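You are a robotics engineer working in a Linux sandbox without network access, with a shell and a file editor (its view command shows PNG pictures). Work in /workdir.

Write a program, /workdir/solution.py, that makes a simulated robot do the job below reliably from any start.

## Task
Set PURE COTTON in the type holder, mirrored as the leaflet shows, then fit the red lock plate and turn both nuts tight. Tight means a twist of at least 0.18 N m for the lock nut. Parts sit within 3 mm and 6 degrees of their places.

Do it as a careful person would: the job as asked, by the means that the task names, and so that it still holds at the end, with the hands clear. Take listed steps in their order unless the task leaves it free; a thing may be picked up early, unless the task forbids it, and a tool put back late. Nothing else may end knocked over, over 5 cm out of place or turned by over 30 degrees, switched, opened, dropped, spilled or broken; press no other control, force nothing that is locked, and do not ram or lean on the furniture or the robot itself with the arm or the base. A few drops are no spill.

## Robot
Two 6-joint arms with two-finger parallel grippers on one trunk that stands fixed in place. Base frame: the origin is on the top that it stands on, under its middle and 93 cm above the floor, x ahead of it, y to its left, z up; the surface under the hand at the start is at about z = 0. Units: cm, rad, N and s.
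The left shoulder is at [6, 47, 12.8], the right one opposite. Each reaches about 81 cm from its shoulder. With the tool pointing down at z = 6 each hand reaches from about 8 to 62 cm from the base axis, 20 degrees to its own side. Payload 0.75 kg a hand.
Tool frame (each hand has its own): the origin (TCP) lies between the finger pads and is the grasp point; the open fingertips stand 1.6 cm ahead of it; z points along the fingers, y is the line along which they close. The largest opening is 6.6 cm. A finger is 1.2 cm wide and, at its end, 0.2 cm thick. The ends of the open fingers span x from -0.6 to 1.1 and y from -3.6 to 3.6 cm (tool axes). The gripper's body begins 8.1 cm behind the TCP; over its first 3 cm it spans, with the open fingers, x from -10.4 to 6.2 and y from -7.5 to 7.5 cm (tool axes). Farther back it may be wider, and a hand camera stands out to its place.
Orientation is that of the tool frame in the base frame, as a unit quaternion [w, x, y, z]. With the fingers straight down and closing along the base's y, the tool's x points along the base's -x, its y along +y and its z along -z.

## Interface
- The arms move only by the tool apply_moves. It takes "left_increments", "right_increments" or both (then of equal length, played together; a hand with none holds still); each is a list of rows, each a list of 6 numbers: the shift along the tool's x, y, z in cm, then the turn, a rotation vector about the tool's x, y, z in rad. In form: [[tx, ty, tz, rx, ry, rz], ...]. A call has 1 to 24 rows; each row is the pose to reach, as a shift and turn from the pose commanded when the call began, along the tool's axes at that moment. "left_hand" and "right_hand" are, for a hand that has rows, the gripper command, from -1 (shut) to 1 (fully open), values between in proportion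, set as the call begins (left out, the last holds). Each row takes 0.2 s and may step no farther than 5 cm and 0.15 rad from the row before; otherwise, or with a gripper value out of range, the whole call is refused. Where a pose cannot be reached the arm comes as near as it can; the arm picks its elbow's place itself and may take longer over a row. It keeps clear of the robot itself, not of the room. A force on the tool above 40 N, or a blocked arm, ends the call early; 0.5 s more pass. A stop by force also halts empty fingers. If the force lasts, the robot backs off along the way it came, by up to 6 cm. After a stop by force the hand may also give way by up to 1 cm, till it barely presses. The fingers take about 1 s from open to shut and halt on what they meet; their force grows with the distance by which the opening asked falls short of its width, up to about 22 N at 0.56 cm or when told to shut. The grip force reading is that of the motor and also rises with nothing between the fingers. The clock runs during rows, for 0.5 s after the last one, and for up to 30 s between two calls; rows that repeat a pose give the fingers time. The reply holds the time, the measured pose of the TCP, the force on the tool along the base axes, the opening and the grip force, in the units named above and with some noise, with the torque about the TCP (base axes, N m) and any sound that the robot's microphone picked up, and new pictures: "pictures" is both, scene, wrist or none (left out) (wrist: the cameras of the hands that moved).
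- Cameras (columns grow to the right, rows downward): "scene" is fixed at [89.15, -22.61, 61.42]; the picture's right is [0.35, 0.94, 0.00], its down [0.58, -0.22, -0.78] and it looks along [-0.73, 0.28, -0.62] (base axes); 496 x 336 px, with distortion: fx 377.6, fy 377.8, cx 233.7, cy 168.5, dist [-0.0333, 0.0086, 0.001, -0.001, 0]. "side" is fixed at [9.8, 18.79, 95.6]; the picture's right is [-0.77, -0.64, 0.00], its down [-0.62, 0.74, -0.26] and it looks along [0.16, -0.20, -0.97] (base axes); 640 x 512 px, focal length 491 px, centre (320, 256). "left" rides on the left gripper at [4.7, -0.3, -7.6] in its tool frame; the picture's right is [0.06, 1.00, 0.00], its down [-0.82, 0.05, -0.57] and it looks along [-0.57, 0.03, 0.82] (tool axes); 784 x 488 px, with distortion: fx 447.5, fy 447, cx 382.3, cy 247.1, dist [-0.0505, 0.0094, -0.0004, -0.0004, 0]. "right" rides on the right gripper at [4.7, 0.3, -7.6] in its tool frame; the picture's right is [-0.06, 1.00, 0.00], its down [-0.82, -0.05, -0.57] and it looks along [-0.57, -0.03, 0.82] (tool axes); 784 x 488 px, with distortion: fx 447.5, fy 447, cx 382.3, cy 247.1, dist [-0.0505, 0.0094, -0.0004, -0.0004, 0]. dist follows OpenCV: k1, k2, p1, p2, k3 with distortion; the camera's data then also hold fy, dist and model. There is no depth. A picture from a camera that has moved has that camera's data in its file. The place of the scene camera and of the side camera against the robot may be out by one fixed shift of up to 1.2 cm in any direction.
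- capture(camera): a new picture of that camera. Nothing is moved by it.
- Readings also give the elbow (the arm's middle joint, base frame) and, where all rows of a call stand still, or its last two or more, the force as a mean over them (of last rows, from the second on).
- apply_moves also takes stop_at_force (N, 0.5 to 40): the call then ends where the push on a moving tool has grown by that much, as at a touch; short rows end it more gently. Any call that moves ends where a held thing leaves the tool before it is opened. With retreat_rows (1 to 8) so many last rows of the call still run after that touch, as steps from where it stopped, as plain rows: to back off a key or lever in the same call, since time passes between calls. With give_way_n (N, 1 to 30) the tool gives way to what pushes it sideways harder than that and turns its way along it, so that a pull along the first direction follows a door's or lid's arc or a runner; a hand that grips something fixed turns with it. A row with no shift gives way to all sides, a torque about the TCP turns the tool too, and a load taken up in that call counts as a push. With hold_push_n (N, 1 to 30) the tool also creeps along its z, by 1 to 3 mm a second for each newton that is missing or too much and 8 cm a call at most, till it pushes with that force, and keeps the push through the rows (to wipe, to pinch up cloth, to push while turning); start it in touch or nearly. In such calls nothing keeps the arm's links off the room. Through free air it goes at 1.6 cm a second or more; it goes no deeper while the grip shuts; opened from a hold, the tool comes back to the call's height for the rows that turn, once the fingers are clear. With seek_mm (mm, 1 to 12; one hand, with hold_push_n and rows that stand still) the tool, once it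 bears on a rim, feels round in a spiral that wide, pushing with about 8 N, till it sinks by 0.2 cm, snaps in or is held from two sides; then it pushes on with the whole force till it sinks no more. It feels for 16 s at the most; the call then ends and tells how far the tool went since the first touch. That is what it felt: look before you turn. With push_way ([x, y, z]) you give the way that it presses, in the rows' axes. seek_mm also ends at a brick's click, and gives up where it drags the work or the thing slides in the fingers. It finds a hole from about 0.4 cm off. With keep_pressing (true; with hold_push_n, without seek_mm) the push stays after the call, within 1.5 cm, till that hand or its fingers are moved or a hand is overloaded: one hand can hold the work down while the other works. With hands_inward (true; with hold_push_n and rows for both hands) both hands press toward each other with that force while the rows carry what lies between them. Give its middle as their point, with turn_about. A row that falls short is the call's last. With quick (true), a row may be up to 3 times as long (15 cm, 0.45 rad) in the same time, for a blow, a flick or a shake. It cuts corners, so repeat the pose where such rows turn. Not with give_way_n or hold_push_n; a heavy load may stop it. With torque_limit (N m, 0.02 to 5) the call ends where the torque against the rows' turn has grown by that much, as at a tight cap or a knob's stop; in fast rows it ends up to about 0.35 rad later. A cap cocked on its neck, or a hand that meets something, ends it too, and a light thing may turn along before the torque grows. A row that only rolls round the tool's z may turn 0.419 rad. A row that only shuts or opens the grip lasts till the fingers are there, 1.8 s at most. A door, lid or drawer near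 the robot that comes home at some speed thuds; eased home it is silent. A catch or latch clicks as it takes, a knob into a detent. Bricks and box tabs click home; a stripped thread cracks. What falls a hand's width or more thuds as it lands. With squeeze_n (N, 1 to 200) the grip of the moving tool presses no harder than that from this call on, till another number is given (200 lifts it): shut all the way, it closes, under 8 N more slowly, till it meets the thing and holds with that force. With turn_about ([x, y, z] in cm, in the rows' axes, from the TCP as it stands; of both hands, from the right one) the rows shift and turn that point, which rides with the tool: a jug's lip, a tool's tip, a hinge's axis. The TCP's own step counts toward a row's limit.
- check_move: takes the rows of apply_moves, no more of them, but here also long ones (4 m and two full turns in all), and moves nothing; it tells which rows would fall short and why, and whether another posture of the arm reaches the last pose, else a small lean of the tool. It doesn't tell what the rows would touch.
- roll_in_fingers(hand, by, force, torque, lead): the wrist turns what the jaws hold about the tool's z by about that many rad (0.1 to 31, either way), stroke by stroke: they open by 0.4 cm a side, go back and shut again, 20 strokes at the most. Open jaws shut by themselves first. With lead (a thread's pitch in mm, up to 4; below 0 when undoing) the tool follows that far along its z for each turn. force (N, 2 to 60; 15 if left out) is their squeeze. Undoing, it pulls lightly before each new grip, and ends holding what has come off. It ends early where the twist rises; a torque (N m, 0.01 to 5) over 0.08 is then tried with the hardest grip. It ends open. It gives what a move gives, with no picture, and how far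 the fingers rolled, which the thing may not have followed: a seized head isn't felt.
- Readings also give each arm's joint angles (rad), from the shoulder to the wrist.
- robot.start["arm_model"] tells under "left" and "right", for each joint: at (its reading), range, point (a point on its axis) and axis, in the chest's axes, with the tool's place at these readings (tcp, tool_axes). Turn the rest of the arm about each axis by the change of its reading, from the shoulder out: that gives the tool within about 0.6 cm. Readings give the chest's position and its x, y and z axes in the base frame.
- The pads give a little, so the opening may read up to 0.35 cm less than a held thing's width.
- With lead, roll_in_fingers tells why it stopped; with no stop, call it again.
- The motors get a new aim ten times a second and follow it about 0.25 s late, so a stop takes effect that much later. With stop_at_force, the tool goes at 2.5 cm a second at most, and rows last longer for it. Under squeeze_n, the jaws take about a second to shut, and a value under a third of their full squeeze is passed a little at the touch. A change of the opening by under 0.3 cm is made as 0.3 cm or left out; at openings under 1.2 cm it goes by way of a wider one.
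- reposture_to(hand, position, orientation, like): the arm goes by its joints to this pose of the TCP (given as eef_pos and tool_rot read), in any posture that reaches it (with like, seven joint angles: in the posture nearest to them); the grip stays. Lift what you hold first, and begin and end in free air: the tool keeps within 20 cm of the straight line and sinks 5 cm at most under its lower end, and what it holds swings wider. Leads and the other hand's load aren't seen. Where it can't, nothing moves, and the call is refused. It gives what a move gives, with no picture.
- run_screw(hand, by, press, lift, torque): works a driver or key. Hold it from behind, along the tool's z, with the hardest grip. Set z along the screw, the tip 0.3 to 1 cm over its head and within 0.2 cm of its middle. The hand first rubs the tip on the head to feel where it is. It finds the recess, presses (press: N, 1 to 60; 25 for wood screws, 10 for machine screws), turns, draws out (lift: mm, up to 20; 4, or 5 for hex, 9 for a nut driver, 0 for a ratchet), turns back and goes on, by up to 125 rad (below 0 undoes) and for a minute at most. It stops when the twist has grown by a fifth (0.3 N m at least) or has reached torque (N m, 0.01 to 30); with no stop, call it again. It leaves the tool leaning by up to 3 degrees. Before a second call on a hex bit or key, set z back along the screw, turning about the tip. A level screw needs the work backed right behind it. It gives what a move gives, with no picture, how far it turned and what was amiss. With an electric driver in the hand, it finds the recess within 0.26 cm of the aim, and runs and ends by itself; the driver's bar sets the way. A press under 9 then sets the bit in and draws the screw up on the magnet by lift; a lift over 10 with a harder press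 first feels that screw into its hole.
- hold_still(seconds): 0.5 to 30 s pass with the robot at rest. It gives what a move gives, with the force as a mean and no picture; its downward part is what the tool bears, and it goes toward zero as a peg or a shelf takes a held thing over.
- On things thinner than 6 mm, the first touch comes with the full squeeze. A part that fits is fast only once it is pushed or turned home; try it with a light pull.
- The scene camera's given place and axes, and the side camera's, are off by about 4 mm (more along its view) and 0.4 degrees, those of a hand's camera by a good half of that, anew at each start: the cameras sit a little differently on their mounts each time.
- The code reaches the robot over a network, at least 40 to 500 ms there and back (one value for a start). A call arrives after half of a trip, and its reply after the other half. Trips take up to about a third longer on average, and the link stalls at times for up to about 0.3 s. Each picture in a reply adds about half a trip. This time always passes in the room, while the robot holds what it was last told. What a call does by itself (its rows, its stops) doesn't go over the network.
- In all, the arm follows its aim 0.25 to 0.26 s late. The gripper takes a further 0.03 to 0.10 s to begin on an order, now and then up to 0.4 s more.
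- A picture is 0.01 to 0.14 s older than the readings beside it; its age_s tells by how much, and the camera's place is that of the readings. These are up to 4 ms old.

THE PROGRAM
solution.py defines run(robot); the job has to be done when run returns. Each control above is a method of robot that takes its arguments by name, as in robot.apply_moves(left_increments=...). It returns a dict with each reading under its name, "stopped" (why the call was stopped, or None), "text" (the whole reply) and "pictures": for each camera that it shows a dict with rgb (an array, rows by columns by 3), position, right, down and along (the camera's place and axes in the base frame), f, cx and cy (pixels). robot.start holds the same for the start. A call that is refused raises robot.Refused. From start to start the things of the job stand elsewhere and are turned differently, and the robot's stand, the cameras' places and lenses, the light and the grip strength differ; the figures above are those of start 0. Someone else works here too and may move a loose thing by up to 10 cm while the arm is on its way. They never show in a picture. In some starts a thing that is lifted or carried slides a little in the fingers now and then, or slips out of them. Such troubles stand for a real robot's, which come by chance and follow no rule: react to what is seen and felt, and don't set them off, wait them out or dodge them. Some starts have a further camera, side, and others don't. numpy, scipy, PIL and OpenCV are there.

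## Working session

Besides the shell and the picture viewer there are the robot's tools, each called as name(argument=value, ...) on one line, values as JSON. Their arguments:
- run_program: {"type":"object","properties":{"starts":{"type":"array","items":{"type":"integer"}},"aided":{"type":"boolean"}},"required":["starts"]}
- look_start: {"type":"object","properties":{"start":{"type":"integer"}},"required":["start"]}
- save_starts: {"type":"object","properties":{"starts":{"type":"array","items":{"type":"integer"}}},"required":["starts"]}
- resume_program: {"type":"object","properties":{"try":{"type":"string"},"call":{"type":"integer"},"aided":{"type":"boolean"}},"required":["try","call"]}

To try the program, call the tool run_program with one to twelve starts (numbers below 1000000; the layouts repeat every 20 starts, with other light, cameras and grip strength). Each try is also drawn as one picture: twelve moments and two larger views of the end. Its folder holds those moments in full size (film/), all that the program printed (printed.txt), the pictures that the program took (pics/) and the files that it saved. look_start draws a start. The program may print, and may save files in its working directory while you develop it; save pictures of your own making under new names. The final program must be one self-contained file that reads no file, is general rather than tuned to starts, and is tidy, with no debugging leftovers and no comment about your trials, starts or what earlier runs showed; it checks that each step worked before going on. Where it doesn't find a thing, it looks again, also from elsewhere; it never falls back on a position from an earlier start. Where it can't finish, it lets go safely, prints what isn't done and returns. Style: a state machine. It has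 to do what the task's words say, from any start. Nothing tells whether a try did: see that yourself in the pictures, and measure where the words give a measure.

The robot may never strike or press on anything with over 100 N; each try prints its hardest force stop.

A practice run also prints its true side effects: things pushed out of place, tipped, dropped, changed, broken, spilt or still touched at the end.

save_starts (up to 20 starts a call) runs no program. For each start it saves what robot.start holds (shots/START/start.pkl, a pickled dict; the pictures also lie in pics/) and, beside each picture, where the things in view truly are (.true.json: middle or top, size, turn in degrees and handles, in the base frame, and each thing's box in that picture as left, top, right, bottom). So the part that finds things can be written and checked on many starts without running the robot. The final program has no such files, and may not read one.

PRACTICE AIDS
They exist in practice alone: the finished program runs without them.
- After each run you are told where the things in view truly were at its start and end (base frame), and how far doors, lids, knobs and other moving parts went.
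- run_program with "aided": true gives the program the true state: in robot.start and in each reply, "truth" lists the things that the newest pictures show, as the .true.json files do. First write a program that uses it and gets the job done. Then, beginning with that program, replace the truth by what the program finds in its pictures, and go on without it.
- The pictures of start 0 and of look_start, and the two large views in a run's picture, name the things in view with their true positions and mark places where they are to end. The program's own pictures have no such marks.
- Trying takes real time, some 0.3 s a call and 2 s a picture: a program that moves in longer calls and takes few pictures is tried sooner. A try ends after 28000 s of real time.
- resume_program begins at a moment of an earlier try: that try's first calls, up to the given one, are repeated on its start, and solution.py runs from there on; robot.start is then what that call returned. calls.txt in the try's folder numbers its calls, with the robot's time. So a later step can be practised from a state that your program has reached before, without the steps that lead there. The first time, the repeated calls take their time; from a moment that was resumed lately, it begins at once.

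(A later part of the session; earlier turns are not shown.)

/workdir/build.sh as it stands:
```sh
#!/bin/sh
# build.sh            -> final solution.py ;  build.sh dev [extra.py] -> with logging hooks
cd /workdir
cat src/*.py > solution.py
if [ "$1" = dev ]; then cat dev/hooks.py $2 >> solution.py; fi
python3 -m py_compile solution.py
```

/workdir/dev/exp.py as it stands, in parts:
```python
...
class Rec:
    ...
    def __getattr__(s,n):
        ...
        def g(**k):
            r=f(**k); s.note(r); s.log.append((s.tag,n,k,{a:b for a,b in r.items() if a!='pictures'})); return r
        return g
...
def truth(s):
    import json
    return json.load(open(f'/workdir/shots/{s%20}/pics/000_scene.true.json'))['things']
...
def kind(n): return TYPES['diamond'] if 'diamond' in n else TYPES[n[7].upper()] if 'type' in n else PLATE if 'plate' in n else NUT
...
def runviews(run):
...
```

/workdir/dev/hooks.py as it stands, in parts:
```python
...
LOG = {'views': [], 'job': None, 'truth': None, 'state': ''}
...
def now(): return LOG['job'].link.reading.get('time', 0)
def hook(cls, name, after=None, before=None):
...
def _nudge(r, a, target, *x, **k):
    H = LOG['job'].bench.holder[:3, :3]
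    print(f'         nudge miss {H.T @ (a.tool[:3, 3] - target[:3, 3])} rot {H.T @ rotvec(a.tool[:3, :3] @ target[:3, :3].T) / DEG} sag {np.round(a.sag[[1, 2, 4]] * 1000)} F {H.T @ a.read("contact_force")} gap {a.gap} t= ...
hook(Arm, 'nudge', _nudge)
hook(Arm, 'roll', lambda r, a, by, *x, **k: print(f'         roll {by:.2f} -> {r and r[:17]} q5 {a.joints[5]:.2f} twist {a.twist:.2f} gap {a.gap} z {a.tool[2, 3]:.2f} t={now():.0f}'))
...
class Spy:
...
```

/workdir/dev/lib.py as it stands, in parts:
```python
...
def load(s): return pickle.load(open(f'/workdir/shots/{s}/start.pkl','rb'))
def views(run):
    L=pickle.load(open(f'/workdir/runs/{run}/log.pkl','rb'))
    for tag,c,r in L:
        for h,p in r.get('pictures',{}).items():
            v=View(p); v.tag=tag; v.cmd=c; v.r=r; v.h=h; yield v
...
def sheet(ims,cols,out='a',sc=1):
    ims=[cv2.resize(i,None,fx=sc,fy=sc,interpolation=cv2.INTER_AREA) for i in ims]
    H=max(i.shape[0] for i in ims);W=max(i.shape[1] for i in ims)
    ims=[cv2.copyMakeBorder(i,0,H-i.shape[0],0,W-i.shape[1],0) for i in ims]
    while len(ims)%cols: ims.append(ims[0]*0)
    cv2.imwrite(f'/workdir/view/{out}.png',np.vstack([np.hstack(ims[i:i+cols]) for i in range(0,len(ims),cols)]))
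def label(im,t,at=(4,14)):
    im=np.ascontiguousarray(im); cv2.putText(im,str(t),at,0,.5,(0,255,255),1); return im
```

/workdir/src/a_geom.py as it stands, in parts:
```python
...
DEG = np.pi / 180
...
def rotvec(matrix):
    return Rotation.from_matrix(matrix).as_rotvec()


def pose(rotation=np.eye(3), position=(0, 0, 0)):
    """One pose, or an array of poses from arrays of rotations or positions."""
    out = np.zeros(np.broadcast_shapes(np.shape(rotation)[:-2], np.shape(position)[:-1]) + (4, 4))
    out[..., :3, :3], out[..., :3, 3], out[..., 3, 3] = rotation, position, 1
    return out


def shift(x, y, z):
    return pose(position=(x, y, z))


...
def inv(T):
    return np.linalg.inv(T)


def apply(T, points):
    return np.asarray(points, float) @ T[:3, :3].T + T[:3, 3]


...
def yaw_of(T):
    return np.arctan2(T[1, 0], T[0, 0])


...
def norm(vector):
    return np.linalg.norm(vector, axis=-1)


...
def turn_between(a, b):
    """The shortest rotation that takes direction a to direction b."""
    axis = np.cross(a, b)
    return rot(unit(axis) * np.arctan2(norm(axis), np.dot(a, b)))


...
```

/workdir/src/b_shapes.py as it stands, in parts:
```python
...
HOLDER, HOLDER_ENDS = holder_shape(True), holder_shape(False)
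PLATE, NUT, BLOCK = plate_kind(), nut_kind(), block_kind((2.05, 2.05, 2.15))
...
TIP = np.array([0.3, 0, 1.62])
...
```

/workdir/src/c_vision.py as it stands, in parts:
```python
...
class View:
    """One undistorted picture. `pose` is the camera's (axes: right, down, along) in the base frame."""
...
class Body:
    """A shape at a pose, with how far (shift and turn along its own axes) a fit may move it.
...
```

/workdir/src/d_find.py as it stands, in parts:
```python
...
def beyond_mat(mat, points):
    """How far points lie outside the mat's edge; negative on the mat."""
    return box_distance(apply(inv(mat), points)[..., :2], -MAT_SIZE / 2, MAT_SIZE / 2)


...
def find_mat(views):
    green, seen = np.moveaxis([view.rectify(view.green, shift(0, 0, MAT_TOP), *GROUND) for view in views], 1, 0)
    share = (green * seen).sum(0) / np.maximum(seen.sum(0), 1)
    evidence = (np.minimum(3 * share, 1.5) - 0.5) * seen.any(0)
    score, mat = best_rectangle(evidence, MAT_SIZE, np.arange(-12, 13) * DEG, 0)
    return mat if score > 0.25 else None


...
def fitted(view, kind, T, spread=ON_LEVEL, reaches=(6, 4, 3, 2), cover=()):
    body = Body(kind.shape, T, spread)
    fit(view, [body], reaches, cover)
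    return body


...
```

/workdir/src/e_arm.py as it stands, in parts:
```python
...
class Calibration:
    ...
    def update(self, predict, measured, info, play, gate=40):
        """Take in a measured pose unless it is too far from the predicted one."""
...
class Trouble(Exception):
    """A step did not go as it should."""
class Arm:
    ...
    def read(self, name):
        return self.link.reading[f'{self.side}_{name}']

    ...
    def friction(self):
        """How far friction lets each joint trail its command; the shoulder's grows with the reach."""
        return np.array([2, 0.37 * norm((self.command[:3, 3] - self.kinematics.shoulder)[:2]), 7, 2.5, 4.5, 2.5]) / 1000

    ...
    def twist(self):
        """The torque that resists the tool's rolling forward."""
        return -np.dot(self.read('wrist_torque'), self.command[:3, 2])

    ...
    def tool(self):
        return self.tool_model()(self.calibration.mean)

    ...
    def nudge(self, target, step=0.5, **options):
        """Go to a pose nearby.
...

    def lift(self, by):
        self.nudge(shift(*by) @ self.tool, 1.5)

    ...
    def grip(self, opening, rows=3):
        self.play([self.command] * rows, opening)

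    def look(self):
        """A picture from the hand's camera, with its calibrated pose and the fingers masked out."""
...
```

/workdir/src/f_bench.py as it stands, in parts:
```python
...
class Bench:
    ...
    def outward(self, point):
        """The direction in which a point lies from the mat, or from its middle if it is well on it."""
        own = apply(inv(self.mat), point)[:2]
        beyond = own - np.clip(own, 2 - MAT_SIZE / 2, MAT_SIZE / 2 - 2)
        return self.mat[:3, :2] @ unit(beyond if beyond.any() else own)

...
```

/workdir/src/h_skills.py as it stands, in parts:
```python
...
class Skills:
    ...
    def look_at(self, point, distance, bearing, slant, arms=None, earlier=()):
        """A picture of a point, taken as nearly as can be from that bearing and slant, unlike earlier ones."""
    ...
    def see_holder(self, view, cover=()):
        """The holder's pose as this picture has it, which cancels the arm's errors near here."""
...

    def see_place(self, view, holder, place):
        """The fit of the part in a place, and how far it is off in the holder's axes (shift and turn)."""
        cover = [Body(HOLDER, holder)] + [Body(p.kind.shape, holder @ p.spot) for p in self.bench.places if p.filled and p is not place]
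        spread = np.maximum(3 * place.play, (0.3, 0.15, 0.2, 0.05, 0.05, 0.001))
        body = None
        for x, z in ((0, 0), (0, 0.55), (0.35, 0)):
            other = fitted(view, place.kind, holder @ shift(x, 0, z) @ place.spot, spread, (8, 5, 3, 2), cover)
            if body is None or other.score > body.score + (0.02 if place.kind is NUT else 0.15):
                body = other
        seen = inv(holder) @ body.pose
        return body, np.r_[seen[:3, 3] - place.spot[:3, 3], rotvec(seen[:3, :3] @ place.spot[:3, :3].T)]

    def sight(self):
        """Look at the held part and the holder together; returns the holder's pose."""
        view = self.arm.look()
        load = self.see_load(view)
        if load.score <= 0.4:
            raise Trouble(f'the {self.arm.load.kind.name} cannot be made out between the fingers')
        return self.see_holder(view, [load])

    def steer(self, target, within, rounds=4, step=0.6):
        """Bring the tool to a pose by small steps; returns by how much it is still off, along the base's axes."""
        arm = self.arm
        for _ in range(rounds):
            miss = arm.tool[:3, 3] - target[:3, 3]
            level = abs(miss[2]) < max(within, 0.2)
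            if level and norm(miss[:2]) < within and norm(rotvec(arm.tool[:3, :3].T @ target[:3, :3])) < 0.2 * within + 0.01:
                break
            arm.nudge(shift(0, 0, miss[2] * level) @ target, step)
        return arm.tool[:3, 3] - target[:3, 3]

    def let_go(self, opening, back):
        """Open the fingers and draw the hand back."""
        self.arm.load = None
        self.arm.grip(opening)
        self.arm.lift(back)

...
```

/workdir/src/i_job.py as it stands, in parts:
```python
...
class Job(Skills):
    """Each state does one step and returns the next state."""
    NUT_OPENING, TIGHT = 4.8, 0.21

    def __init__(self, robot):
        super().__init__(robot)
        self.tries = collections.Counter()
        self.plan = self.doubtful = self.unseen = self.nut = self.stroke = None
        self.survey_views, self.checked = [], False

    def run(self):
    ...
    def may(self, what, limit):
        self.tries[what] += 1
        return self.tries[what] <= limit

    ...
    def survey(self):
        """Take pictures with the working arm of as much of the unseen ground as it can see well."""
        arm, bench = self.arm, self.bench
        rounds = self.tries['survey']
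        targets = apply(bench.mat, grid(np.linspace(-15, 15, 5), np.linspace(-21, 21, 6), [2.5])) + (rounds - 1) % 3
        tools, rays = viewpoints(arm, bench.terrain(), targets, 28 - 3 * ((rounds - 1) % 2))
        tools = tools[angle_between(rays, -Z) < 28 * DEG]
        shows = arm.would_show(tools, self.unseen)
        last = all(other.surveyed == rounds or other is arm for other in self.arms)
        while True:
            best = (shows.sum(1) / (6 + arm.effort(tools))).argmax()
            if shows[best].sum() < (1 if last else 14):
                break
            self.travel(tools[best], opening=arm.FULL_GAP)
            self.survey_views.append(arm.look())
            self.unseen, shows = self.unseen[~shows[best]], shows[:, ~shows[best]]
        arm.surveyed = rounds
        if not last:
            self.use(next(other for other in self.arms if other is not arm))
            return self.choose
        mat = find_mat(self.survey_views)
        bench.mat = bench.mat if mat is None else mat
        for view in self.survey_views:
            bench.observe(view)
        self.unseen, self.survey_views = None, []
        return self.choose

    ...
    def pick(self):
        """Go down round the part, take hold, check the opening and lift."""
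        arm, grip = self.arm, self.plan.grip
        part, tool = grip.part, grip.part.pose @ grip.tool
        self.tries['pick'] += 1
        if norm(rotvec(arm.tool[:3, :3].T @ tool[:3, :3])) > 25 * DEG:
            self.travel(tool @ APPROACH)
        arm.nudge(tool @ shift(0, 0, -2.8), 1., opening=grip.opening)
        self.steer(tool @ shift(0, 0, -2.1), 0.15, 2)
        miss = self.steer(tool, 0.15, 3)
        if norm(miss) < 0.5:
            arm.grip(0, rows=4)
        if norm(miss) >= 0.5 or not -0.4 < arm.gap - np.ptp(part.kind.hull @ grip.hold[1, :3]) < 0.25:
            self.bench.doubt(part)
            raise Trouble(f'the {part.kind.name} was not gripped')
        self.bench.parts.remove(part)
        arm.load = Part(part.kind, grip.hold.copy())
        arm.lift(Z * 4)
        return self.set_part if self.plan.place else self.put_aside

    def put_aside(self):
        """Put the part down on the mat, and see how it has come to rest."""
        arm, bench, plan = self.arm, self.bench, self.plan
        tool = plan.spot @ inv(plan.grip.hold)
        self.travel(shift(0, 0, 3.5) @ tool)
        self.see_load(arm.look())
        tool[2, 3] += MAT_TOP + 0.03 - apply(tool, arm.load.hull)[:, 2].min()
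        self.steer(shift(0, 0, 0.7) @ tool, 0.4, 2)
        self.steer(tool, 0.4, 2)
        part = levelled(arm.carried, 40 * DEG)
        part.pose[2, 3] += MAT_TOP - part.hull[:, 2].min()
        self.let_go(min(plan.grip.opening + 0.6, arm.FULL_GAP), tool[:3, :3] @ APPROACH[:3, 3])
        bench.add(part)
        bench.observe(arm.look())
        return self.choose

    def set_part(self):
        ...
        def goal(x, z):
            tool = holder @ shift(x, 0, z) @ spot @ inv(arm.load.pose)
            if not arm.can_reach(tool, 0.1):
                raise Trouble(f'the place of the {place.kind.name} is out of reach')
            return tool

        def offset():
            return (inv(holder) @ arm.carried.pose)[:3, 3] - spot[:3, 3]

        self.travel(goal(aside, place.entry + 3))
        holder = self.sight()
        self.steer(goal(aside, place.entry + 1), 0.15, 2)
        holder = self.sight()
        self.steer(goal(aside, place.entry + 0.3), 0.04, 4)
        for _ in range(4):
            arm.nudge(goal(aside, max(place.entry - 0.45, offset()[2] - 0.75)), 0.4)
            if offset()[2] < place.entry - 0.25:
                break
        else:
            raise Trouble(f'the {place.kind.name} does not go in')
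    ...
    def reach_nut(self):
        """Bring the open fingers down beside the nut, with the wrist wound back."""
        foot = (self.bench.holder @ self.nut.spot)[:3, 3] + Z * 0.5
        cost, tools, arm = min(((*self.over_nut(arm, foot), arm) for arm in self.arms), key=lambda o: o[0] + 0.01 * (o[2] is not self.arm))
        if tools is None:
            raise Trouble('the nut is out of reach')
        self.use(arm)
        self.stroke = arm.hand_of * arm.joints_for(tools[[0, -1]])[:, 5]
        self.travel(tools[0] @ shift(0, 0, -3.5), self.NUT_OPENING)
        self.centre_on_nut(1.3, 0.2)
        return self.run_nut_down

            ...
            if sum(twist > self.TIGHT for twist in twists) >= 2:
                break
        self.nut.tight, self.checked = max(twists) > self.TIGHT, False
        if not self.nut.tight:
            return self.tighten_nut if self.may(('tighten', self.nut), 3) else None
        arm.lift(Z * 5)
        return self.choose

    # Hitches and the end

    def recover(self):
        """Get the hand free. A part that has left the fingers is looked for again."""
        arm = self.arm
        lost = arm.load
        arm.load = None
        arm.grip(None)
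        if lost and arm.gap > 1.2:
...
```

```bash
cd /workdir && python3 - <<'E'
def sub(a,b):
    global s
    assert s.count(a)==1,(s.count(a),a); s=s.replace(a,b)
p='src/e_arm.py'; s=open(p).read()
sub("7, 2.5, 4.5, 2.5])","6.5, 2.5, 3.2, 2.5])")
sub("""    def lift(self, by):""","""    def trim(self, by):
        \"\"\"Shift the fingertips a little with the wrist alone, which has the least friction.\"\"\"
        wrist, tip = apply(self.tool, [-Z * self.kinematics.hand, TIP])
        self.nudge(pose(turn_between(tip - wrist, tip + by - wrist), wrist) @ shift(*-wrist) @ self.tool)

    def lift(self, by):""")
open(p,'w').write(s)
p='src/h_skills.py'; s=open(p).read()
a=s.index("    def steer("); b=s.index("    def let_go(")
s=s[:a]+'''    def steer(self, target, within, rounds=4):
        """Bring the fingertips to a pose by small steps, to `within` so much along the holder's axes.

        Returns how far off they still are.
        """
        arm, axes = self.arm, self.bench.holder[:3, :3]
        for left in range(rounds, -1, -1):
            miss = (apply(arm.tool, TIP) - apply(target, TIP)) @ axes
            wrong, askew = abs(miss) > within, norm(rotvec(arm.tool[:3, :3].T @ target[:3, :3])) > 1.6 * DEG
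            if not left or not (askew or wrong.any()):
                return miss
            if askew or wrong[2] or norm(miss * wrong) > 0.33:
                arm.nudge(target, 0.6)
            else:
                arm.trim(axes @ -(miss * wrong))

'''+s[b:]
a=s.index("    def see_place("); b=s.index("    def sight(")
s=s[:a]+'''    def see_place(self, view, holder, place):
        """The fit of the part in a place, and how far it is off in the holder's axes (shift and turn).

        It is taken to sit as it should unless another pose fits clearly better.
        """
        cover = [Body(HOLDER, holder)] + [Body(p.kind.shape, holder @ p.spot) for p in self.bench.places if p.filled and p is not place]
        loose = np.maximum(3 * place.play, (0.3, 0.15, 0.2, 0.05, 0.05, 0.001))
        starts = [(0, z, place.play, 0.15) for z in (0, 0.55) if z < place.tolerance[2]] + [(0, 0, loose, 0), (0, 0.55, loose, 0), (0.35, 0, loose, 0)]
        fits = [(fitted(view, place.kind, holder @ shift(x, 0, z) @ place.spot, spread, (8, 5, 3, 2), cover), favour) for x, z, spread, favour in starts]
        body, _ = max(fits, key=lambda option: option[0].score + option[1])
        seen = inv(holder) @ body.pose
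        return body, np.r_[seen[:3, 3] - place.spot[:3, 3], rotvec(seen[:3, :3] @ place.spot[:3, :3].T)]

'''+s[b:]
open(p,'w').write(s)

p='src/i_job.py'; s=open(p).read()
a=s.index("        self.centre_on_nut(1.3, 0.2)"); b=s.index("    # Hitches and the end")
s=s[:a]+'''        self.centre_on_nut(1.9, 0.3)
        return self.run_nut_down

    def centre_on_nut(self, height, within):
        """Bring the tips of the open fingers round the nut, so high over the plate."""
        view = self.arm.look()
        seat = self.see_holder(view) @ self.nut.spot
        body = max((fitted(view, NUT, seat @ shift(0, 0, z), (0.3, 0.3, 0.15, 0.02, 0.02, 0), (9, 5, 3, 2)) for z in (0, 0.3, 0.6)),
                   key=lambda body: body.score)
        if body.score < 0.45 or norm((body.pose - seat)[:2, 3]) > 0.6:
            self.checked = False
            raise Trouble('the nut is not on its stud')
        target = pose(self.arm.tool[:3, :3], (*body.pose[:2, 3], seat[2, 3] + height)) @ shift(0, 0, -TIP[2])
        if (abs(self.steer(target, (within, within, 0.22), 5)) > within + 0.3).any():
            raise Trouble('the fingers do not come round the nut')

    def grip_nut(self, roll):
        """Wind the open hand to a roll, centre it on the nut and shut."""
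        arm = self.arm
        arm.roll(roll - arm.rolled, 0.4)
        self.centre_on_nut(0.6, 0.1)
        arm.grip(0, rows=4)
        if not 2.05 < arm.gap < 2.65:
            raise Trouble('the nut was not gripped')

    def run_nut_down(self):
        """One long stroke, which ends early where the nut meets the plate."""
        arm = self.arm
        if not self.may(('stroke', self.nut), 30):
            return None
        self.grip_nut(self.stroke[0])
        stopped = arm.roll(self.stroke[1] - self.stroke[0], 0.27, torque_limit=0.08)
        seated = stopped or arm.twist > self.TIGHT
        arm.grip(self.NUT_OPENING)
        return self.tighten_nut if seated else self.run_nut_down

    def tighten_nut(self):
        """Short strokes till the nut withstands the twist. How well the pads hold changes from grip to grip."""
        arm, twists = self.arm, []
        roll = np.clip(arm.rolled - 0.4, self.stroke[0], self.stroke[1] - 0.9)
        while len(twists) < 6 and max(twists, default=0) < self.TIGHT + 0.06:
            self.grip_nut(roll + 0.15 * (len(twists) % 3))
            arm.roll(0.41, 0.41)
            twists.append(arm.twist)
            arm.grip(self.NUT_OPENING)
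            if len(twists) > 1 and max(twists) < 0.13:
                return self.run_nut_down
        self.nut.tight, self.checked = max(twists) > self.TIGHT, False
        if not self.nut.tight and self.may(('tighten', self.nut), 3):
            return self.tighten_nut
        arm.lift(Z * 5)
        return self.choose if self.nut.tight else None

'''+s[b:]
sub("NUT_OPENING, TIGHT = 4.8, 0.21","NUT_OPENING = 4.8\n    TIGHT = 0.24  # N m as the wrist reads it: 0.18 on the nut, and the wrist's own friction")
sub("""        self.steer(tool @ shift(0, 0, -2.1), 0.15, 2)
        miss = self.steer(tool, 0.15, 3)
        if norm(miss) < 0.5:
            arm.grip(0, rows=4)
        if norm(miss) >= 0.5 or not""","""        self.steer(tool @ shift(0, 0, -2.1), (0.15, 0.15, 0.5), 2)
        there = (abs(self.steer(tool, (0.15, 0.15, 0.25), 5)) < (0.4, 0.4, 0.55)).all()
        if there:
            arm.grip(0, rows=4)
        if not there or not""")
sub("""        self.steer(shift(0, 0, 0.7) @ tool, 0.4, 2)
        self.steer(tool, 0.4, 2)
""","""        self.steer(shift(0, 0, 0.8) @ tool, 0.4, 2)
        self.steer(tool, (0.4, 0.4, 0.15), 3)
""")
a=s.index("        self.steer(goal(aside, place.entry + 1), 0.15, 2)"); b=s.index("        holder = self.sight()\n        if offset()[2] > place.entry - 0.3")
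s=s[:a]+'''        self.steer(goal(aside, place.entry + 1.1), (0.2, 0.2, 0.4), 2)
        holder = self.sight()
        fine = 0.2 if aside else 0.07, 0.06, 0.25
        self.steer(goal(aside, place.entry + 0.3), fine, 5)
        for _ in range(4):
            arm.nudge(goal(aside, max(place.entry - 0.5, offset()[2] - 0.9)), 0.4)
            if offset()[2] < place.entry - 0.25:
                break
            self.steer(goal(aside, offset()[2]), fine, 2)
        else:
            raise Trouble(f'the {place.kind.name} does not go in')
        if aside:
            self.steer(goal(-0.05, 0.3), (0.09, 0.2, 0.3), 3)
        self.steer(goal(-0.05 * bool(aside), place.depth), (0.12, 0.2, 0.2), 2)
'''+s[b:]
open(p,'w').write(s)
p='dev/hooks.py'; s=open(p).read()
sub("a.tool[:3, 3] - target[:3, 3])} rot {H.T @ rotvec(a.tool[:3, :3] @ target[:3, :3].T) / DEG} sag {np.round(a.sag[[1, 2, 4]] * 1000)} F {H.T @ a.read(\"contact_force\")} gap {a.gap} t={now():.0f}')",
    "apply(a.tool, TIP) - apply(target, TIP))} {\"trim\" * (norm((target - LOG[\"before\"])[:3] @ (0, 0, -a.kinematics.hand, 1)) < 1e-4)} F {np.round(H.T @ a.read(\"contact_force\"))} t={now():.0f}')")
sub("hook(Arm, 'nudge', _nudge)","hook(Arm, 'nudge', _nudge, lambda a, *x, **k: LOG.update(before=a.tool))\nhook(Skills, 'steer', lambda r, s, t, w, *x: print(f'        steer {r}'))")
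open(p,'w').write(s)
E
grep -v "nudge\|look #\|holder 0\|load 0\|place " runs/016_start13/printed.txt | cut -c1-170 | awk 'NR<60 || /inspect|identify|outlines|survey|: / ' | head -120
```

```text
find_holder t=3 cpu=1 right
calibrate t=10 cpu=2 right
begin_survey t=26 cpu=3 right
survey t=26 cpu=3 right
calibrate t=47 cpu=4 left
survey t=66 cpu=5 left
   mat [32.25 -4.  ] 0.0 parts 18
      U@[ 31.59 -15.32   2.24]y151t0
      ?type@[ 20.63 -21.87   2.2 ]y0t0
      C@[36.8  10.84  2.29]y103t0
      ?type@[17.3  11.55  2.2 ]y0t0
      E@[ 21.98 -15.41   2.26]y88t0
      O@[ 43.71 -24.49   2.28]y66t0
      ?type@[ 48.91 -14.65   1.07]y0t0
      lock nut@[ 45.38 -19.56   1.76]y-0t0
      ?type@[ 48.35 -33.63   1.07]y0t0
      ?type@[48.51 -9.27  2.2 ]y0t0
      T@[ 19.39 -26.32   2.25]y160t0
      ?type@[ 31.63 -29.41   1.07]y0t0
      ?type@[ 41.81 -34.31   1.07]y0t0
      T@[26.57 18.53  2.27]y-153t0
      O@[48.13 11.25  2.28]y-0t0
      P@[43.27 -3.67  2.26]y-54t0
      lock nut@[41.41 12.04  1.76]y-0t0
      lock plate@[41.84  2.44  1.59]y-90t0
inspect t=69 cpu=6 left
   ?type@[ 20.63 -21.87   2.2 ]y0t0
      outlines type miss 0.035 size [1.58 2.06 2.12] type@[ 20.2  -22.41   2.58]y-13t1 whole [23, 24]
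      outlines lock nut miss 0.079 size [2.5 2.5 1.3] lock nut@[ 19.5  -21.15   4.82]y80t94 whole [23, 24]
      identify R@[ 20.51 -22.38   2.57]y-13t0
inspect t=77 cpu=7 left
   ?type@[17.3  11.55  2.2 ]y0t0
      outlines type miss 0.065 size [2.   2.01 2.11] type@[17.67 11.63  2.32]y98t89 whole [24, 24]
      outlines lock nut miss 0.234 size [2.5 2.5 1.3] lock nut@[17.88 11.61  2.44]y-37t129 whole [24, 24]
      identify diamond@[17.8  11.48  2.25]y128t0
approach t=90 cpu=8 left
      searched 0.95 n96 moved [ 0.   -0.   -0.02  0.07 -0.02  0.04]
      confirm diamond@[17.77 11.54  2.23]y39t0
approach t=93 cpu=8 left
      searched 0.92 n97 moved [ 0.   -0.    0.   -0.07 -0.08  0.11]
      confirm diamond@[17.7  11.52  2.28]y39t0
pick t=97 cpu=9 left
         shut gap 2.15 gf 23.2
set_part t=106 cpu=9 left
release t=120 cpu=9 left
approach t=126 cpu=9 left
      searched 0.98 n120 moved [ 0.04 -0.    0.04 -0.07 -0.16 -0.02]
      confirm E@[ 22.29 -15.64   2.4 ]y88t0
pick t=130 cpu=10 left
         shut gap 2.11 gf 23.4
set_part t=138 cpu=10 left
release t=153 cpu=10 left
approach t=158 cpu=10 left
      searched 0.87 n104 moved [-0.15  0.28  0.02  0.04 -0.01 -0.24]
      confirm R@[ 20.39 -22.44   2.32]y-11t0
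pick t=167 cpu=11 right
         shut gap 2.11 gf 23.3
set_part t=175 cpu=11 right
release t=186 cpu=11 right
set_part: the P does not go in
set_part: the P does not go in
inspect t=285 cpu=16 right
      outlines type miss 0.274 size [1.97 1.8  2.01] type@[ 49.54 -12.26   5.03]y164t41 whole [24, 8]
      outlines lock nut miss 0.400 size [2.5 2.5 1.3] lock nut@[ 47.48 -10.46   4.01]y-71t108 whole [24, 8]
      identify None
      outlines type miss 0.248 size [1.72 1.77 1.85] type@[ 49.77 -13.07   6.28]y24t165 whole [24, 8, 7]
      outlines lock nut miss 0.380 size [2.5 2.5 1.3] lock nut@[ 48.05 -10.86   4.38]y-55t61 whole [24, 8, 7]
      identify None
      outlines type miss 0.185 size [1.72 1.82 1.86] type@[ 49.57 -12.68   5.86]y110t7 whole [24, 8, 7, 24]
      outlines lock nut miss 0.240 size [2.5 2.5 1.3] lock nut@[ 48.06 -12.76   5.11]y-158t92 whole [24, 8, 7, 24]
      identify None
inspect t=305 cpu=19 right
inspect t=316 cpu=20 right
inspect t=329 cpu=20 right
inspect t=344 cpu=21 right
inspect t=360 cpu=21 right
inspect t=367 cpu=22 right
begin_survey t=381 cpu=22 right
survey t=381 cpu=22 right
survey t=406 cpu=24 left
inspect t=640 cpu=37 left
inspect t=651 cpu=38 left
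      outlines type miss 0.218 size [1.82 1.05 5.45] type@[ 32.24 -28.44   4.31]y79t27 whole [18, 24]
      outlines lock nut miss 0.310 size [2.5 2.5 1.3] lock nut@[ 31.87 -25.97   5.97]y98t37 whole [18, 24]
      identify None
      outlines type miss 0.218 size [1.82 1.05 5.45] type@[ 32.24 -28.44   4.31]y79t27 whole [18, 24]
      outlines lock nut miss 0.310 size [2.5 2.5 1.3] lock nut@[ 31.87 -25.97   5.97]y98t37 whole [18, 24]
      identify None
inspect t=669 cpu=40 right
inspect t=678 cpu=40 right
      outlines type miss 0.228 size [1.23 4.81 5.9 ] type@[ 43.9  -30.38   7.98]y118t96 whole [22, 24]
      outlines lock nut miss 0.841 size [2.5 2.5 1.3] lock nut@[ 37.75 -30.16  10.2 ]y-116t128 whole [22, 24]
      identify None
inspect: no viewpoint is in reach
inspect t=688 cpu=41 right
      outlines type miss 0.212 size [1.79 5.51 5.08] type@[ 42.38 -32.75   4.44]y105t84 whole [17, 24]
      outlines lock nut miss 0.755 size [2.5 2.5 1.3] lock nut@[ 40.9  -28.55   9.2 ]y-165t40 whole [17, 24]
      identify None
inspect: no viewpoint is in reach
inspect t=698 cpu=42 right
inspect t=710 cpu=43 right
begin_survey t=721 cpu=43 right
survey t=721 cpu=43 right
survey t=746 cpu=45 left
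inspect t=764 cpu=46 left
      outlines type miss 0.180 size [3.21 0.12 8.58] type@[ 30.63 -30.47   3.95]y-164t11 whole [18, 16]
      outlines lock nut miss 0.713 size [2.5 2.5 1.3] lock nut@[ 31.34 -25.08   8.99]y-145t99 whole [18, 16]
      identify None
      outlines type miss 0.153 size [0.06 3.42 9.51] type@[ 31.05 -30.8    2.81]y103t169 whole [18, 16, 15]
      outlines lock nut miss 0.693 size [2.5 2.5 1.3] lock nut@[ 29.95 -28.66   8.15]y173t82 whole [18, 16, 15]
      identify None
      outlines type miss 0.153 size [0.06 3.42 9.51] type@[ 31.05 -30.8    2.81]y103t169 whole [18, 16, 15]
      outlines lock nut miss 0.693 size [2.5 2.5 1.3] lock nut@[ 29.95 -28.66   8.15]y173t82 whole [18, 16, 15]
      identify None
inspect t=784 cpu=49 right
inspect t=804 cpu=50 right
      outlines type miss 0.119 size [3.13 1.63 6.12] type@[ 41.39 -35.07   1.88]y-125t122 whole [14, 24]
      outlines lock nut miss 0.582 size [2.5 2.5 1.3] lock nut@[ 37.72 -33.67   6.07]y-75t151 whole [14, 24]
      identify None
inspect: no viewpoint is in reach
```

```bash
cd /workdir && awk '/^release t=186/{f=1} /^inspect t=285/{f=0} f' runs/016_start13/printed.txt | sed 's/ lag \[[^]]*\]//' | cut -c1-150 | head -70; cd dev; python3 - <<'E'
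from exp import *
for t in truth(13): print(t['name'],t['centre'],t.get('yaw'),t.get('tilt'))
E
```

```text
release t=186 cpu=11 right
   look #39 right t=191
      holder 0.84 off [-0.1   0.02  0.07  0.39  0.49 -0.29] at [25.63 -2.54] -31.9 true [25.7, -2.6] -32.0
      place R 0.84 n96 off [ 0.09 -0.    0.04  0.95 -0.08  0.09]
approach t=191 cpu=12 right
   right U@[ 32.04 -15.67   2.37]y151t0 -> place tooltilt 0 open 4.2 cost 1.9
   look #40 right t=194
      searched 0.92 n124 moved [-0.01 -0.   -0.04 -0.05 -0.05  0.04]
      confirm U@[ 31.85 -15.56   2.16]y150t0
pick t=194 cpu=12 right
         nudge miss [ 0.11 -0.04  0.75] rot [ 1.17 -0.01  0.16] F [-0.07  2.19  5.  ] gap 4.19 t=196
         nudge miss [ 0.14 -0.05 -0.27] rot [-0.55 -0.27  0.13] F [ 0.77 -1.99  3.2 ] gap 4.19 t=197
         nudge miss [0.05 0.26 0.14] rot [-0.04 -0.04 -0.05] F [0.61 2.62 5.3 ] gap 4.19 t=199
         nudge miss [ 0.05  0.03 -0.12] rot [-0.18  0.03 -0.06] F [1.24 5.01 4.5 ] gap 4.19 t=200
         shut gap 2.15 gf 22.9
set_part t=203 cpu=12 right
   look #41 right t=210
      load 0.94 n92 vs plan [-0.08 -0.    0.35 -0.13 -0.3  -0.15] gap 2.15
      holder 0.91 off [-0.04  0.01  0.04  0.18 -0.01  0.05] at [25.61 -2.52] -31.9 true [25.7, -2.6] -32.0
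         nudge miss [-0.16  0.02 -0.06] rot [-0.07  0.06  0.22] F [-1.59  3.13  4.2 ] gap 2.15 t=212
         nudge miss [-0.06  0.   -0.11] rot [-0.07  0.06  0.22] F [-0.72  2.49  3.7 ] gap 2.15 t=213
   look #42 right t=213
      load 0.91 n92 vs plan [-0.08 -0.01  0.35 -0.26 -0.29 -0.2 ] gap 2.15
      holder 0.88 off [ 0.08 -0.01  0.12  0.53  0.14 -0.15] at [25.67 -2.57] -32.0 true [25.7, -2.6] -32.0
         nudge miss [ 0.03 -0.09 -0.17] rot [-0.54 -0.09  0.18] F [-2.38  5.7   3.7 ] gap 2.15 t=214
         nudge miss [ 0.09  0.04 -0.33] rot [-0.07 -0.09  0.06] F [-2.27  5.89  3.  ] gap 2.15 t=215
         nudge miss [ 0.09  0.04 -0.37] rot [-0.07 -0.09 -0.09] F [-0.43  5.98  3.4 ] gap 2.15 t=216
         nudge miss [ 0.08 -0.   -0.64] rot [ 0.01  0.05 -0.21] F [-1.15  8.83  2.8 ] gap 2.15 t=217
         nudge miss [ 0.03 -0.03  0.05] rot [ 0.01  0.05 -0.21] F [-1.04  5.25  3.  ] gap 2.15 t=218
         nudge miss [ 0.23 -0.04  0.17] rot [ 0.25 -0.01 -0.11] F [ 3.17 -9.22 -2.  ] gap 2.15 t=219
         nudge miss [ 0.04 -0.05  0.16] rot [ 0.27 -0.12  0.14] F [ 3.54 -9.82 -0.3 ] gap 2.15 t=220
         nudge miss [-0.09 -0.02 -0.07] rot [-0.15  0.13  0.04] F [  4.29 -13.47  -1.3 ] gap 2.15 t=221
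         nudge miss [-0.09 -0.02  0.14] rot [-0.15  0.13 -0.11] F [  2.91 -10.32   1.  ] gap 2.15 t=222
   look #43 right t=222
      load 0.89 n92 vs plan [-0.07 -0.01  0.35 -0.3  -0.51 -0.21] gap 2.15
      holder 0.86 off [-0.04  0.01  0.14  0.55 -0.09  0.09] at [25.63 -2.53] -31.9 true [25.7, -2.6] -32.0
release t=222 cpu=13 right
   look #44 right t=228
      holder 0.88 off [-0.01 -0.01  0.07  0.35 -0.12  0.16] at [25.62 -2.54] -31.8 true [25.7, -2.6] -32.0
      place U 0.82 n101 off [-0.04  0.02 -0.04 -0.1   0.08 -0.32]
approach t=228 cpu=13 right
   right P@[43.27 -3.67  2.26]y-54t0 -> place tooltilt 0 open 4.2 cost 0.5
   look #45 right t=231
      searched 0.96 n114 moved [ 0.02  0.    0.07  0.06 -0.07 -0.1 ]
      confirm P@[43.3  -3.51  2.44]y-54t0
pick t=231 cpu=13 right
         nudge miss [ 0.02 -0.19 -1.24] rot [-1.14  0.29 -0.11] F [ 3.22 29.39  1.3 ] gap 4.19 t=232
         nudge miss [ 0.04 -0.06 -0.53] rot [-0.56  0.1  -0.02] F [ 2.21 16.19 -2.  ] gap 4.19 t=233
         nudge miss [0.07 0.13 0.42] rot [ 0.59  0.04 -0.11] F [ 3.61 22.11  0.9 ] gap 4.19 t=234
         nudge miss [ 0.11 -0.04 -0.1 ] rot [ 0.38 -0.2  -0.13] F [ 3.18 19.37 -0.8 ] gap 4.19 t=235
         shut gap 2.11 gf 22.8
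set_part t=239 cpu=14 right
   look #46 right t=241
      load 0.93 n79 vs plan [-0.14 -0.    0.09 -0.28 -0.15 -0.04] gap 2.11
      holder 0.87 off [-0.05  0.    0.06  0.26 -0.21 -0.06] at [25.59 -2.52] -31.8 true [25.7, -2.6] -32.0
         nudge miss [-0.09  0.03 -0.16] rot [-0.3  -0.08  0.17] F [-1.82 15.46  0.2 ] gap 2.11 t=242
   look #47 right t=242
      load 0.95 n79 vs plan [-0.14 -0.01  0.1  -0.47 -0.12  0.05] gap 2.11
      holder 0.84 off [-0.01  0.01  0.11  0.32 -0.21  0.03] at [25.59 -2.5 ] -31.8 true [25.7, -2.6] -32.0
         nudge miss [-0.02 -0.07 -0.25] rot [-0.19 -0.08  0.3 ] F [-2.65 17.18  0.5 ] gap 2.11 t=244
         nudge miss [ 0.03 -0.09 -0.36] rot [-0.11  0.05  0.08] F [-3.19 18.26 -1.7 ] gap 2.11 t=245
         nudge miss [ 0.06 -0.09 -0.34] rot [-0.02  0.19 -0.07] F [-1.26  1.46 -4.8 ] gap 2.11 t=246
         nudge miss [ 0.08 -0.05 -0.29] rot [-0.    0.09 -0.43] F [-0.53 -0.09 -4.  ] gap 2.11 t=247
         nudge miss [0.11 0.02 0.51] rot [ 0.17 -0.11 -0.28] F [ 0.57 -6.24 -3.4 ] gap 2.11 t=248
         nudge miss [-0.08  0.29  0.53] rot [ 0.97 -0.02 -0.08] F [-1.03  8.3   2.  ] gap 2.11 t=249
         nudge miss [-0.07  0.2   0.42] rot [ 0.87 -0.06  0.39] F [ 0.26 -0.43  3.4 ] gap 2.11 t=250
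         nudge miss [-0.13 -0.02  0.25] rot [0.09 0.22 0.18] F [ 0.21 -7.17  1.6 ] gap 2.11 t=251
set_part: the P does not go in
recover t=251 cpu=14 right
choose_for_load t=254 cpu=14 right
type holder [25.7, -2.6, 2.7] -32.0 0
diamond type [17.9, 11.5, 2.3] 39.0 0
letter e type [22.3, -15.6, 2.3] 88.0 0
letter r type [20.5, -22.5, 2.3] -12.0 0
letter u type [31.9, -15.6, 2.3] 150.0 0
letter p type [43.4, -3.7, 2.3] -55.0 0
diamond type [31.5, -29.9, 1.1] 13.0 90
letter n type [48.6, -10.4, 2.3] -151.0 0
letter o type [48.3, 11.1, 2.3] -2.0 0
letter t type [19.6, -26.5, 2.3] 159.0 0
letter t type [27.0, 18.1, 2.3] -154.0 0
letter o type [43.9, -24.9, 2.3] -114.0 0
letter c type [37.2, 10.5, 2.3] 103.0 0
lock plate [42.0, 2.5, 1.6] -90.0 0
lock nut [45.6, -20.0, 1.8] 175.0 0
lock nut [41.6, 11.9, 1.8] 146.0 0
```

View /workdir/shots/13/pics/000_scene.png

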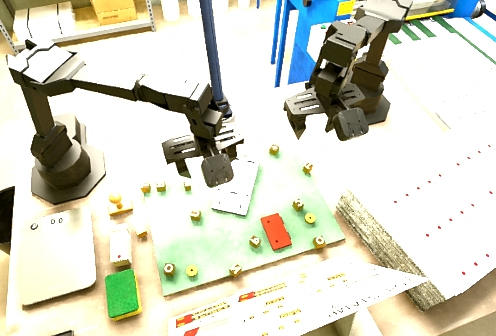

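```bash
cd /workdir/dev; cat > t39.py <<'E'
from exp import *
for s in range(20):
    st=load(s); mat=find_mat([View(p) for p in st['pictures'].values()])
    odd=[f"{t['name'].replace('letter ','').replace(' type','')}{t['centre']}t{t['tilt']:.0f} out{beyond_mat(mat,np.array(t['centre'])):.1f} own{np.round(apply(inv(mat),t['centre'])[:2])}" for t in truth(s) if t['tilt']>2 or ('holder' not in t['name'] and beyond_mat(mat,np.array(t['centre']))>-.5)]
    print(s,mat[:2,3],round(yaw_of(mat)/DEG),'; '.join(odd))
E
python3 t39.py
cat > t40.py <<'E'
from exp import *
V=runviews('016_start13')
I=[v for v in V if v.d['state']=='inspect']
print([(V.index(v),round(v.d['time'])) for v in I][:60])
sel=[v for v in I if 285<v.d['time']<305][:4]+[v for v in I if 651<v.d['time']<669][:4]+[v for v in I if 764<v.d['time']<784][:4]
sheet([label(v.rgb[:,:,::-1].copy(),V.index(v)) for v in sel],4,sc=.55)
E
python3 t40.py
```

```text
0 [30.25 -4.  ] 0 diamond[20.3, 20.9, 1.1]t90 out1.9 own[-10.  25.]; r[51.8, 9.3, 1.1]t90 out5.0 own[22. 13.]; t[46.6, -23.5, 2.3]t0 out-0.1 own[ 16. -20.]
1 [37.75  1.  ] 0 r[18.5, 4.8, 0.9]t90 out2.8 own[-19.   4.]
2 [38.75  0.75] 0 o[22.0, -18.1, 2.3]t0 out0.2 own[-17. -19.]
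3 [37.25  0.25] 0 n[28.8, -22.3, 2.3]t0 out-0.4 own[ -8. -23.]; t[18.4, -20.8, 0.8]t90 out2.4 own[-19. -21.]; t[18.4, 24.3, 1.1]t90 out2.6 own[-19.  24.]; lock nut[20.1, 6.5, 1.1]t43 out0.6 own[-17.   6.]
4 [38.    1.25] 0 e[23.6, -25.5, 1.1]t90 out3.8 own[-14. -27.]; lock plate[20.2, 22.2, 1.3]t19 out1.3 own[-18.  21.]
5 [32.   -4.25] 0 e[48.5, -11.3, 2.3]t0 out0.0 own[16. -7.]; o[13.9, 5.6, 1.0]t90 out1.6 own[-18.  10.]
6 [36.5  1.5] 0 u[23.1, -21.8, 2.3]t0 out0.3 own[-13. -23.]; p[55.9, -5.9, 0.9]t90 out2.9 own[19. -7.]; n[18.3, -17.0, 1.1]t90 out1.7 own[-18. -18.]
7 [32.75 -4.25] 0 e[30.3, -30.0, 0.8]t90 out2.8 own[ -2. -26.]; r[13.6, 17.1, 0.9]t90 out2.6 own[-19.  21.]; t[39.9, -27.3, 2.3]t0 out0.1 own[  7. -23.]
8 [31.5  -4.25] 0 e[48.2, -12.2, 2.3]t0 out0.2 own[17. -8.]; u[13.2, -11.8, 1.1]t90 out1.8 own[-18.  -8.]; diamond[13.3, -23.6, 1.1]t90 out1.7 own[-18. -19.]; o[28.8, -30.1, 1.1]t90 out2.9 own[ -3. -26.]; c[13.4, -4.8, 0.9]t90 out1.6 own[-18.  -1.]
9 [36.5  0.5] 0 r[55.6, 12.1, 0.9]t90 out2.6 own[19. 12.]; p[18.8, -9.3, 1.1]t90 out1.2 own[-18. -10.]; t[53.6, -0.3, 2.3]t0 out0.6 own[17. -1.]
10 [32.5  -4.25] 0 
11 [38.    0.25] 0 u[32.8, -25.1, 1.1]t90 out2.4 own[ -5. -25.]; n[41.5, -24.9, 1.0]t90 out2.1 own[  4. -25.]; t[46.6, 23.2, 2.3]t0 out-0.1 own[ 9. 23.]
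12 [36.25  0.  ] 0 n[53.1, -5.5, 2.3]t0 out0.4 own[17. -6.]; o[18.6, 13.2, 1.0]t90 out1.1 own[-18.  13.]
13 [33.  -4.5] 0 diamond[31.5, -29.9, 1.1]t90 out2.4 own[ -2. -25.]; t[27.0, 18.1, 2.3]t0 out-0.4 own[-6. 23.]
14 [37.25  1.  ] 0 diamond[18.6, 21.0, 1.0]t90 out2.1 own[-19.  20.]; r[30.5, 25.8, 0.9]t90 out1.8 own[-7. 25.]; n[40.9, -24.8, 1.0]t90 out2.8 own[  4. -26.]; lock plate[21.2, 10.3, 1.6]t0 out-0.4 own[-16.   9.]
15 [32.75 -4.25] 0 e[16.6, -23.9, 2.3]t0 out-0.4 own[-16. -20.]; t[16.3, 13.5, 2.3]t0 out-0.1 own[-16.  18.]; o[16.2, 7.6, 2.3]t0 out0.1 own[-17.  12.]; c[13.8, -11.7, 0.9]t90 out2.4 own[-19.  -7.]
16 [37.75  0.75] 0 n[18.9, -16.6, 1.0]t90 out2.4 own[-19. -17.]
17 [37.75  0.5 ] 0 u[33.0, -25.1, 1.1]t90 out2.6 own[ -5. -26.]; p[25.9, 26.0, 0.9]t90 out2.5 own[-12.  26.]; t[39.1, -25.2, 0.8]t90 out2.7 own[  1. -26.]
18 [36.    0.75] 0 r[18.6, 18.6, 0.9]t90 out0.9 own[-17.  18.]; p[18.6, -0.7, 0.9]t90 out0.9 own[-17.  -1.]; lock nut[53.1, 15.1, 1.8]t0 out0.6 own[17. 14.]
19 [31.5 -4. ] 0 diamond[47.8, 3.0, 2.3]t0 out-0.2 own[16.  7.]; diamond[47.8, -19.3, 2.3]t0 out-0.2 own[ 16. -15.]; o[13.3, 3.8, 1.1]t90 out1.7 own[-18.   8.]
[(20, 72), (21, 77), (22, 82), (23, 90), (54, 289), (55, 293), (56, 297), (57, 305), (58, 309), (59, 312), (60, 316), (61, 318), (62, 325), (63, 329), (64, 333), (65, 341), (66, 344), (67, 352), (68, 355), (69, 360), (70, 363), (71, 367), (72, 371), (73, 374), (74, 381), (116, 647), (117, 651), (118, 658), (119, 662), (120, 665), (121, 669), (122, 675), (123, 678), (124, 682), (125, 685), (126, 692), (127, 695), (128, 701), (129, 705), (130, 710), (131, 712), (132, 716), (133, 721), (146, 772), (147, 776), (148, 780), (149, 784), (150, 792), (151, 799), (152, 804), (153, 807), (154, 815), (155, 821), (156, 824), (157, 830), (158, 834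), (159, 840), (160, 843), (161, 849), (162, 852)]
```

View /workdir/view/a.png

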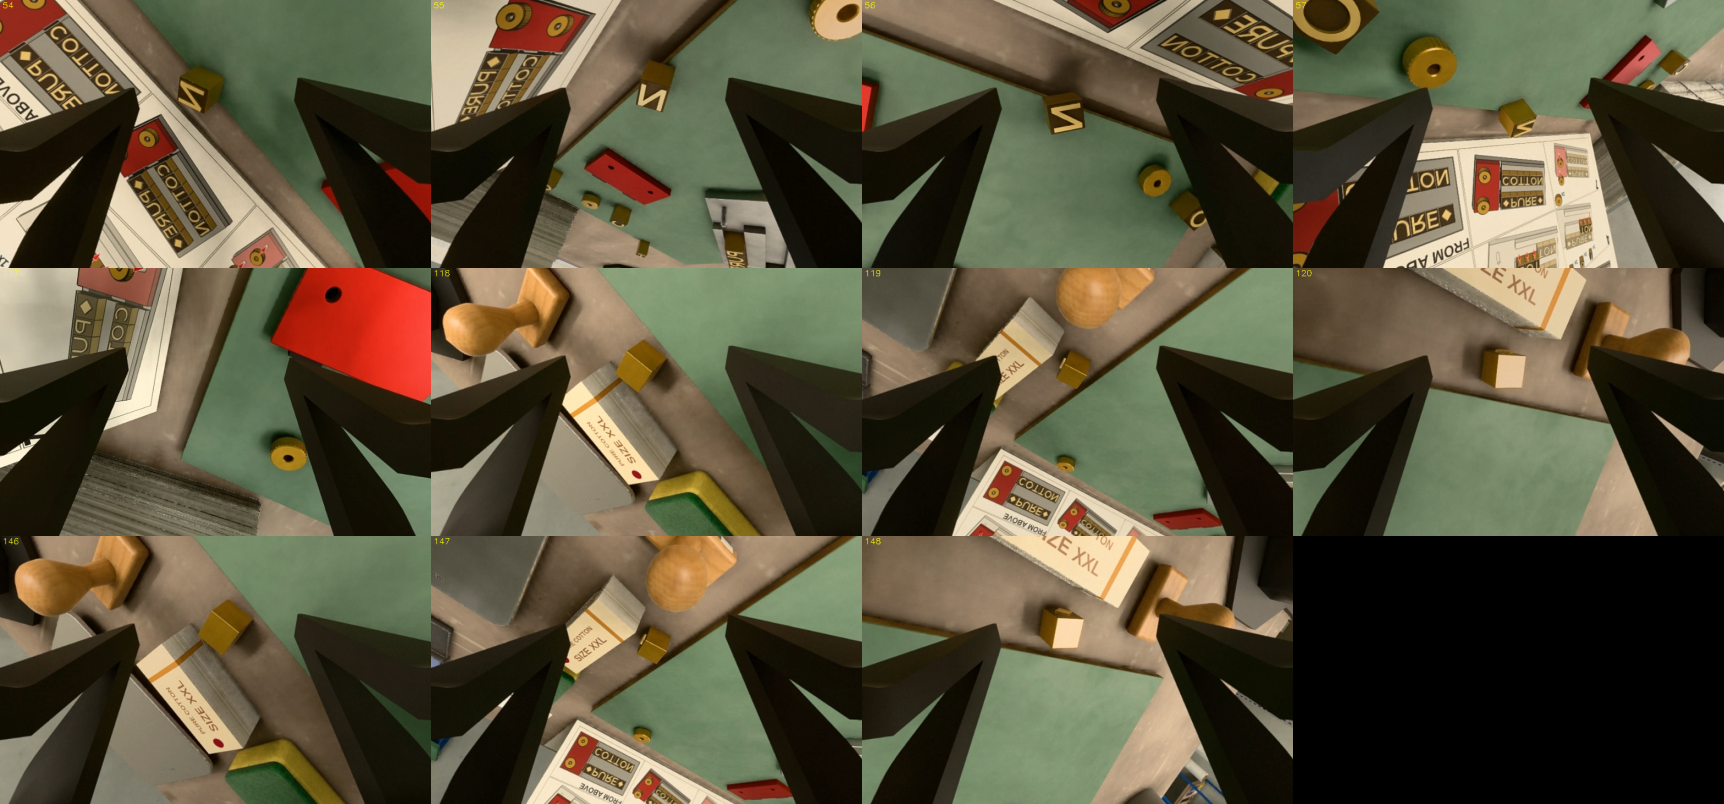

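```bash
cd /workdir && python3 - <<'E'
p='src/i_job.py'; s=open(p).read()
a="""        mat = find_mat(self.survey_views)
"""
assert a in s
s=s.replace(a,"""        for view in self.survey_views:
            view.pose = view.camera_model(self.calibration.mean)
"""+a)
open(p,'w').write(s)
E
cat > dev/x4.py <<'E'
def run(robot):
    LOG['cpu'] = time.process_time(); LOG['job'] = j = Job(Spy(robot)); things = robot.start['truth']
    try:
        state = j.prepare
        while not (j.tries['survey'] and j.unseen is None): state = state()
        b = j.bench
        odd = [np.array(t['centre']) for t in things if t['tilt'] > 2]
        cands = [p.centre for p in b.parts if not p.sure]
        cands += [c for c in odd if not any(norm(c - o) < 2.5 for o in cands)]
        for c in sorted(cands, key=lambda c: -c[1]):
            real = any(norm(c - np.array(t['centre'])) < 2.5 for t in things); lying = any(norm(c - o) < 2.5 for o in odd)
            print('candidate', c, real, lying); out = b.outward(c); views = []
            for turn, slant in [(30, 28), (140, 45), (-90, 45), (200, 45)][:4 if lying else 2 if real else 1]:
                LOG['state'] = f'cand {c[0]:.2f} {c[1]:.2f} {c[2]:.2f} {turn}'
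                try: views.append(j.look_at(c, 17, np.arctan2(-out[1], -out[0]) + turn * DEG, slant * DEG, j.arms, views))
                except Trouble as e: print(e)
    except Exception: traceback.print_exc(file=__import__('sys').stdout)
    pickle.dump(LOG['views'], open('views.pkl', 'wb')); pickle.dump(LOG['moves'], open('moves.pkl', 'wb')); pickle.dump(things, open('things.pkl', 'wb'))
E
./build.sh dev dev/x4.py
```

```text
(no output)
```

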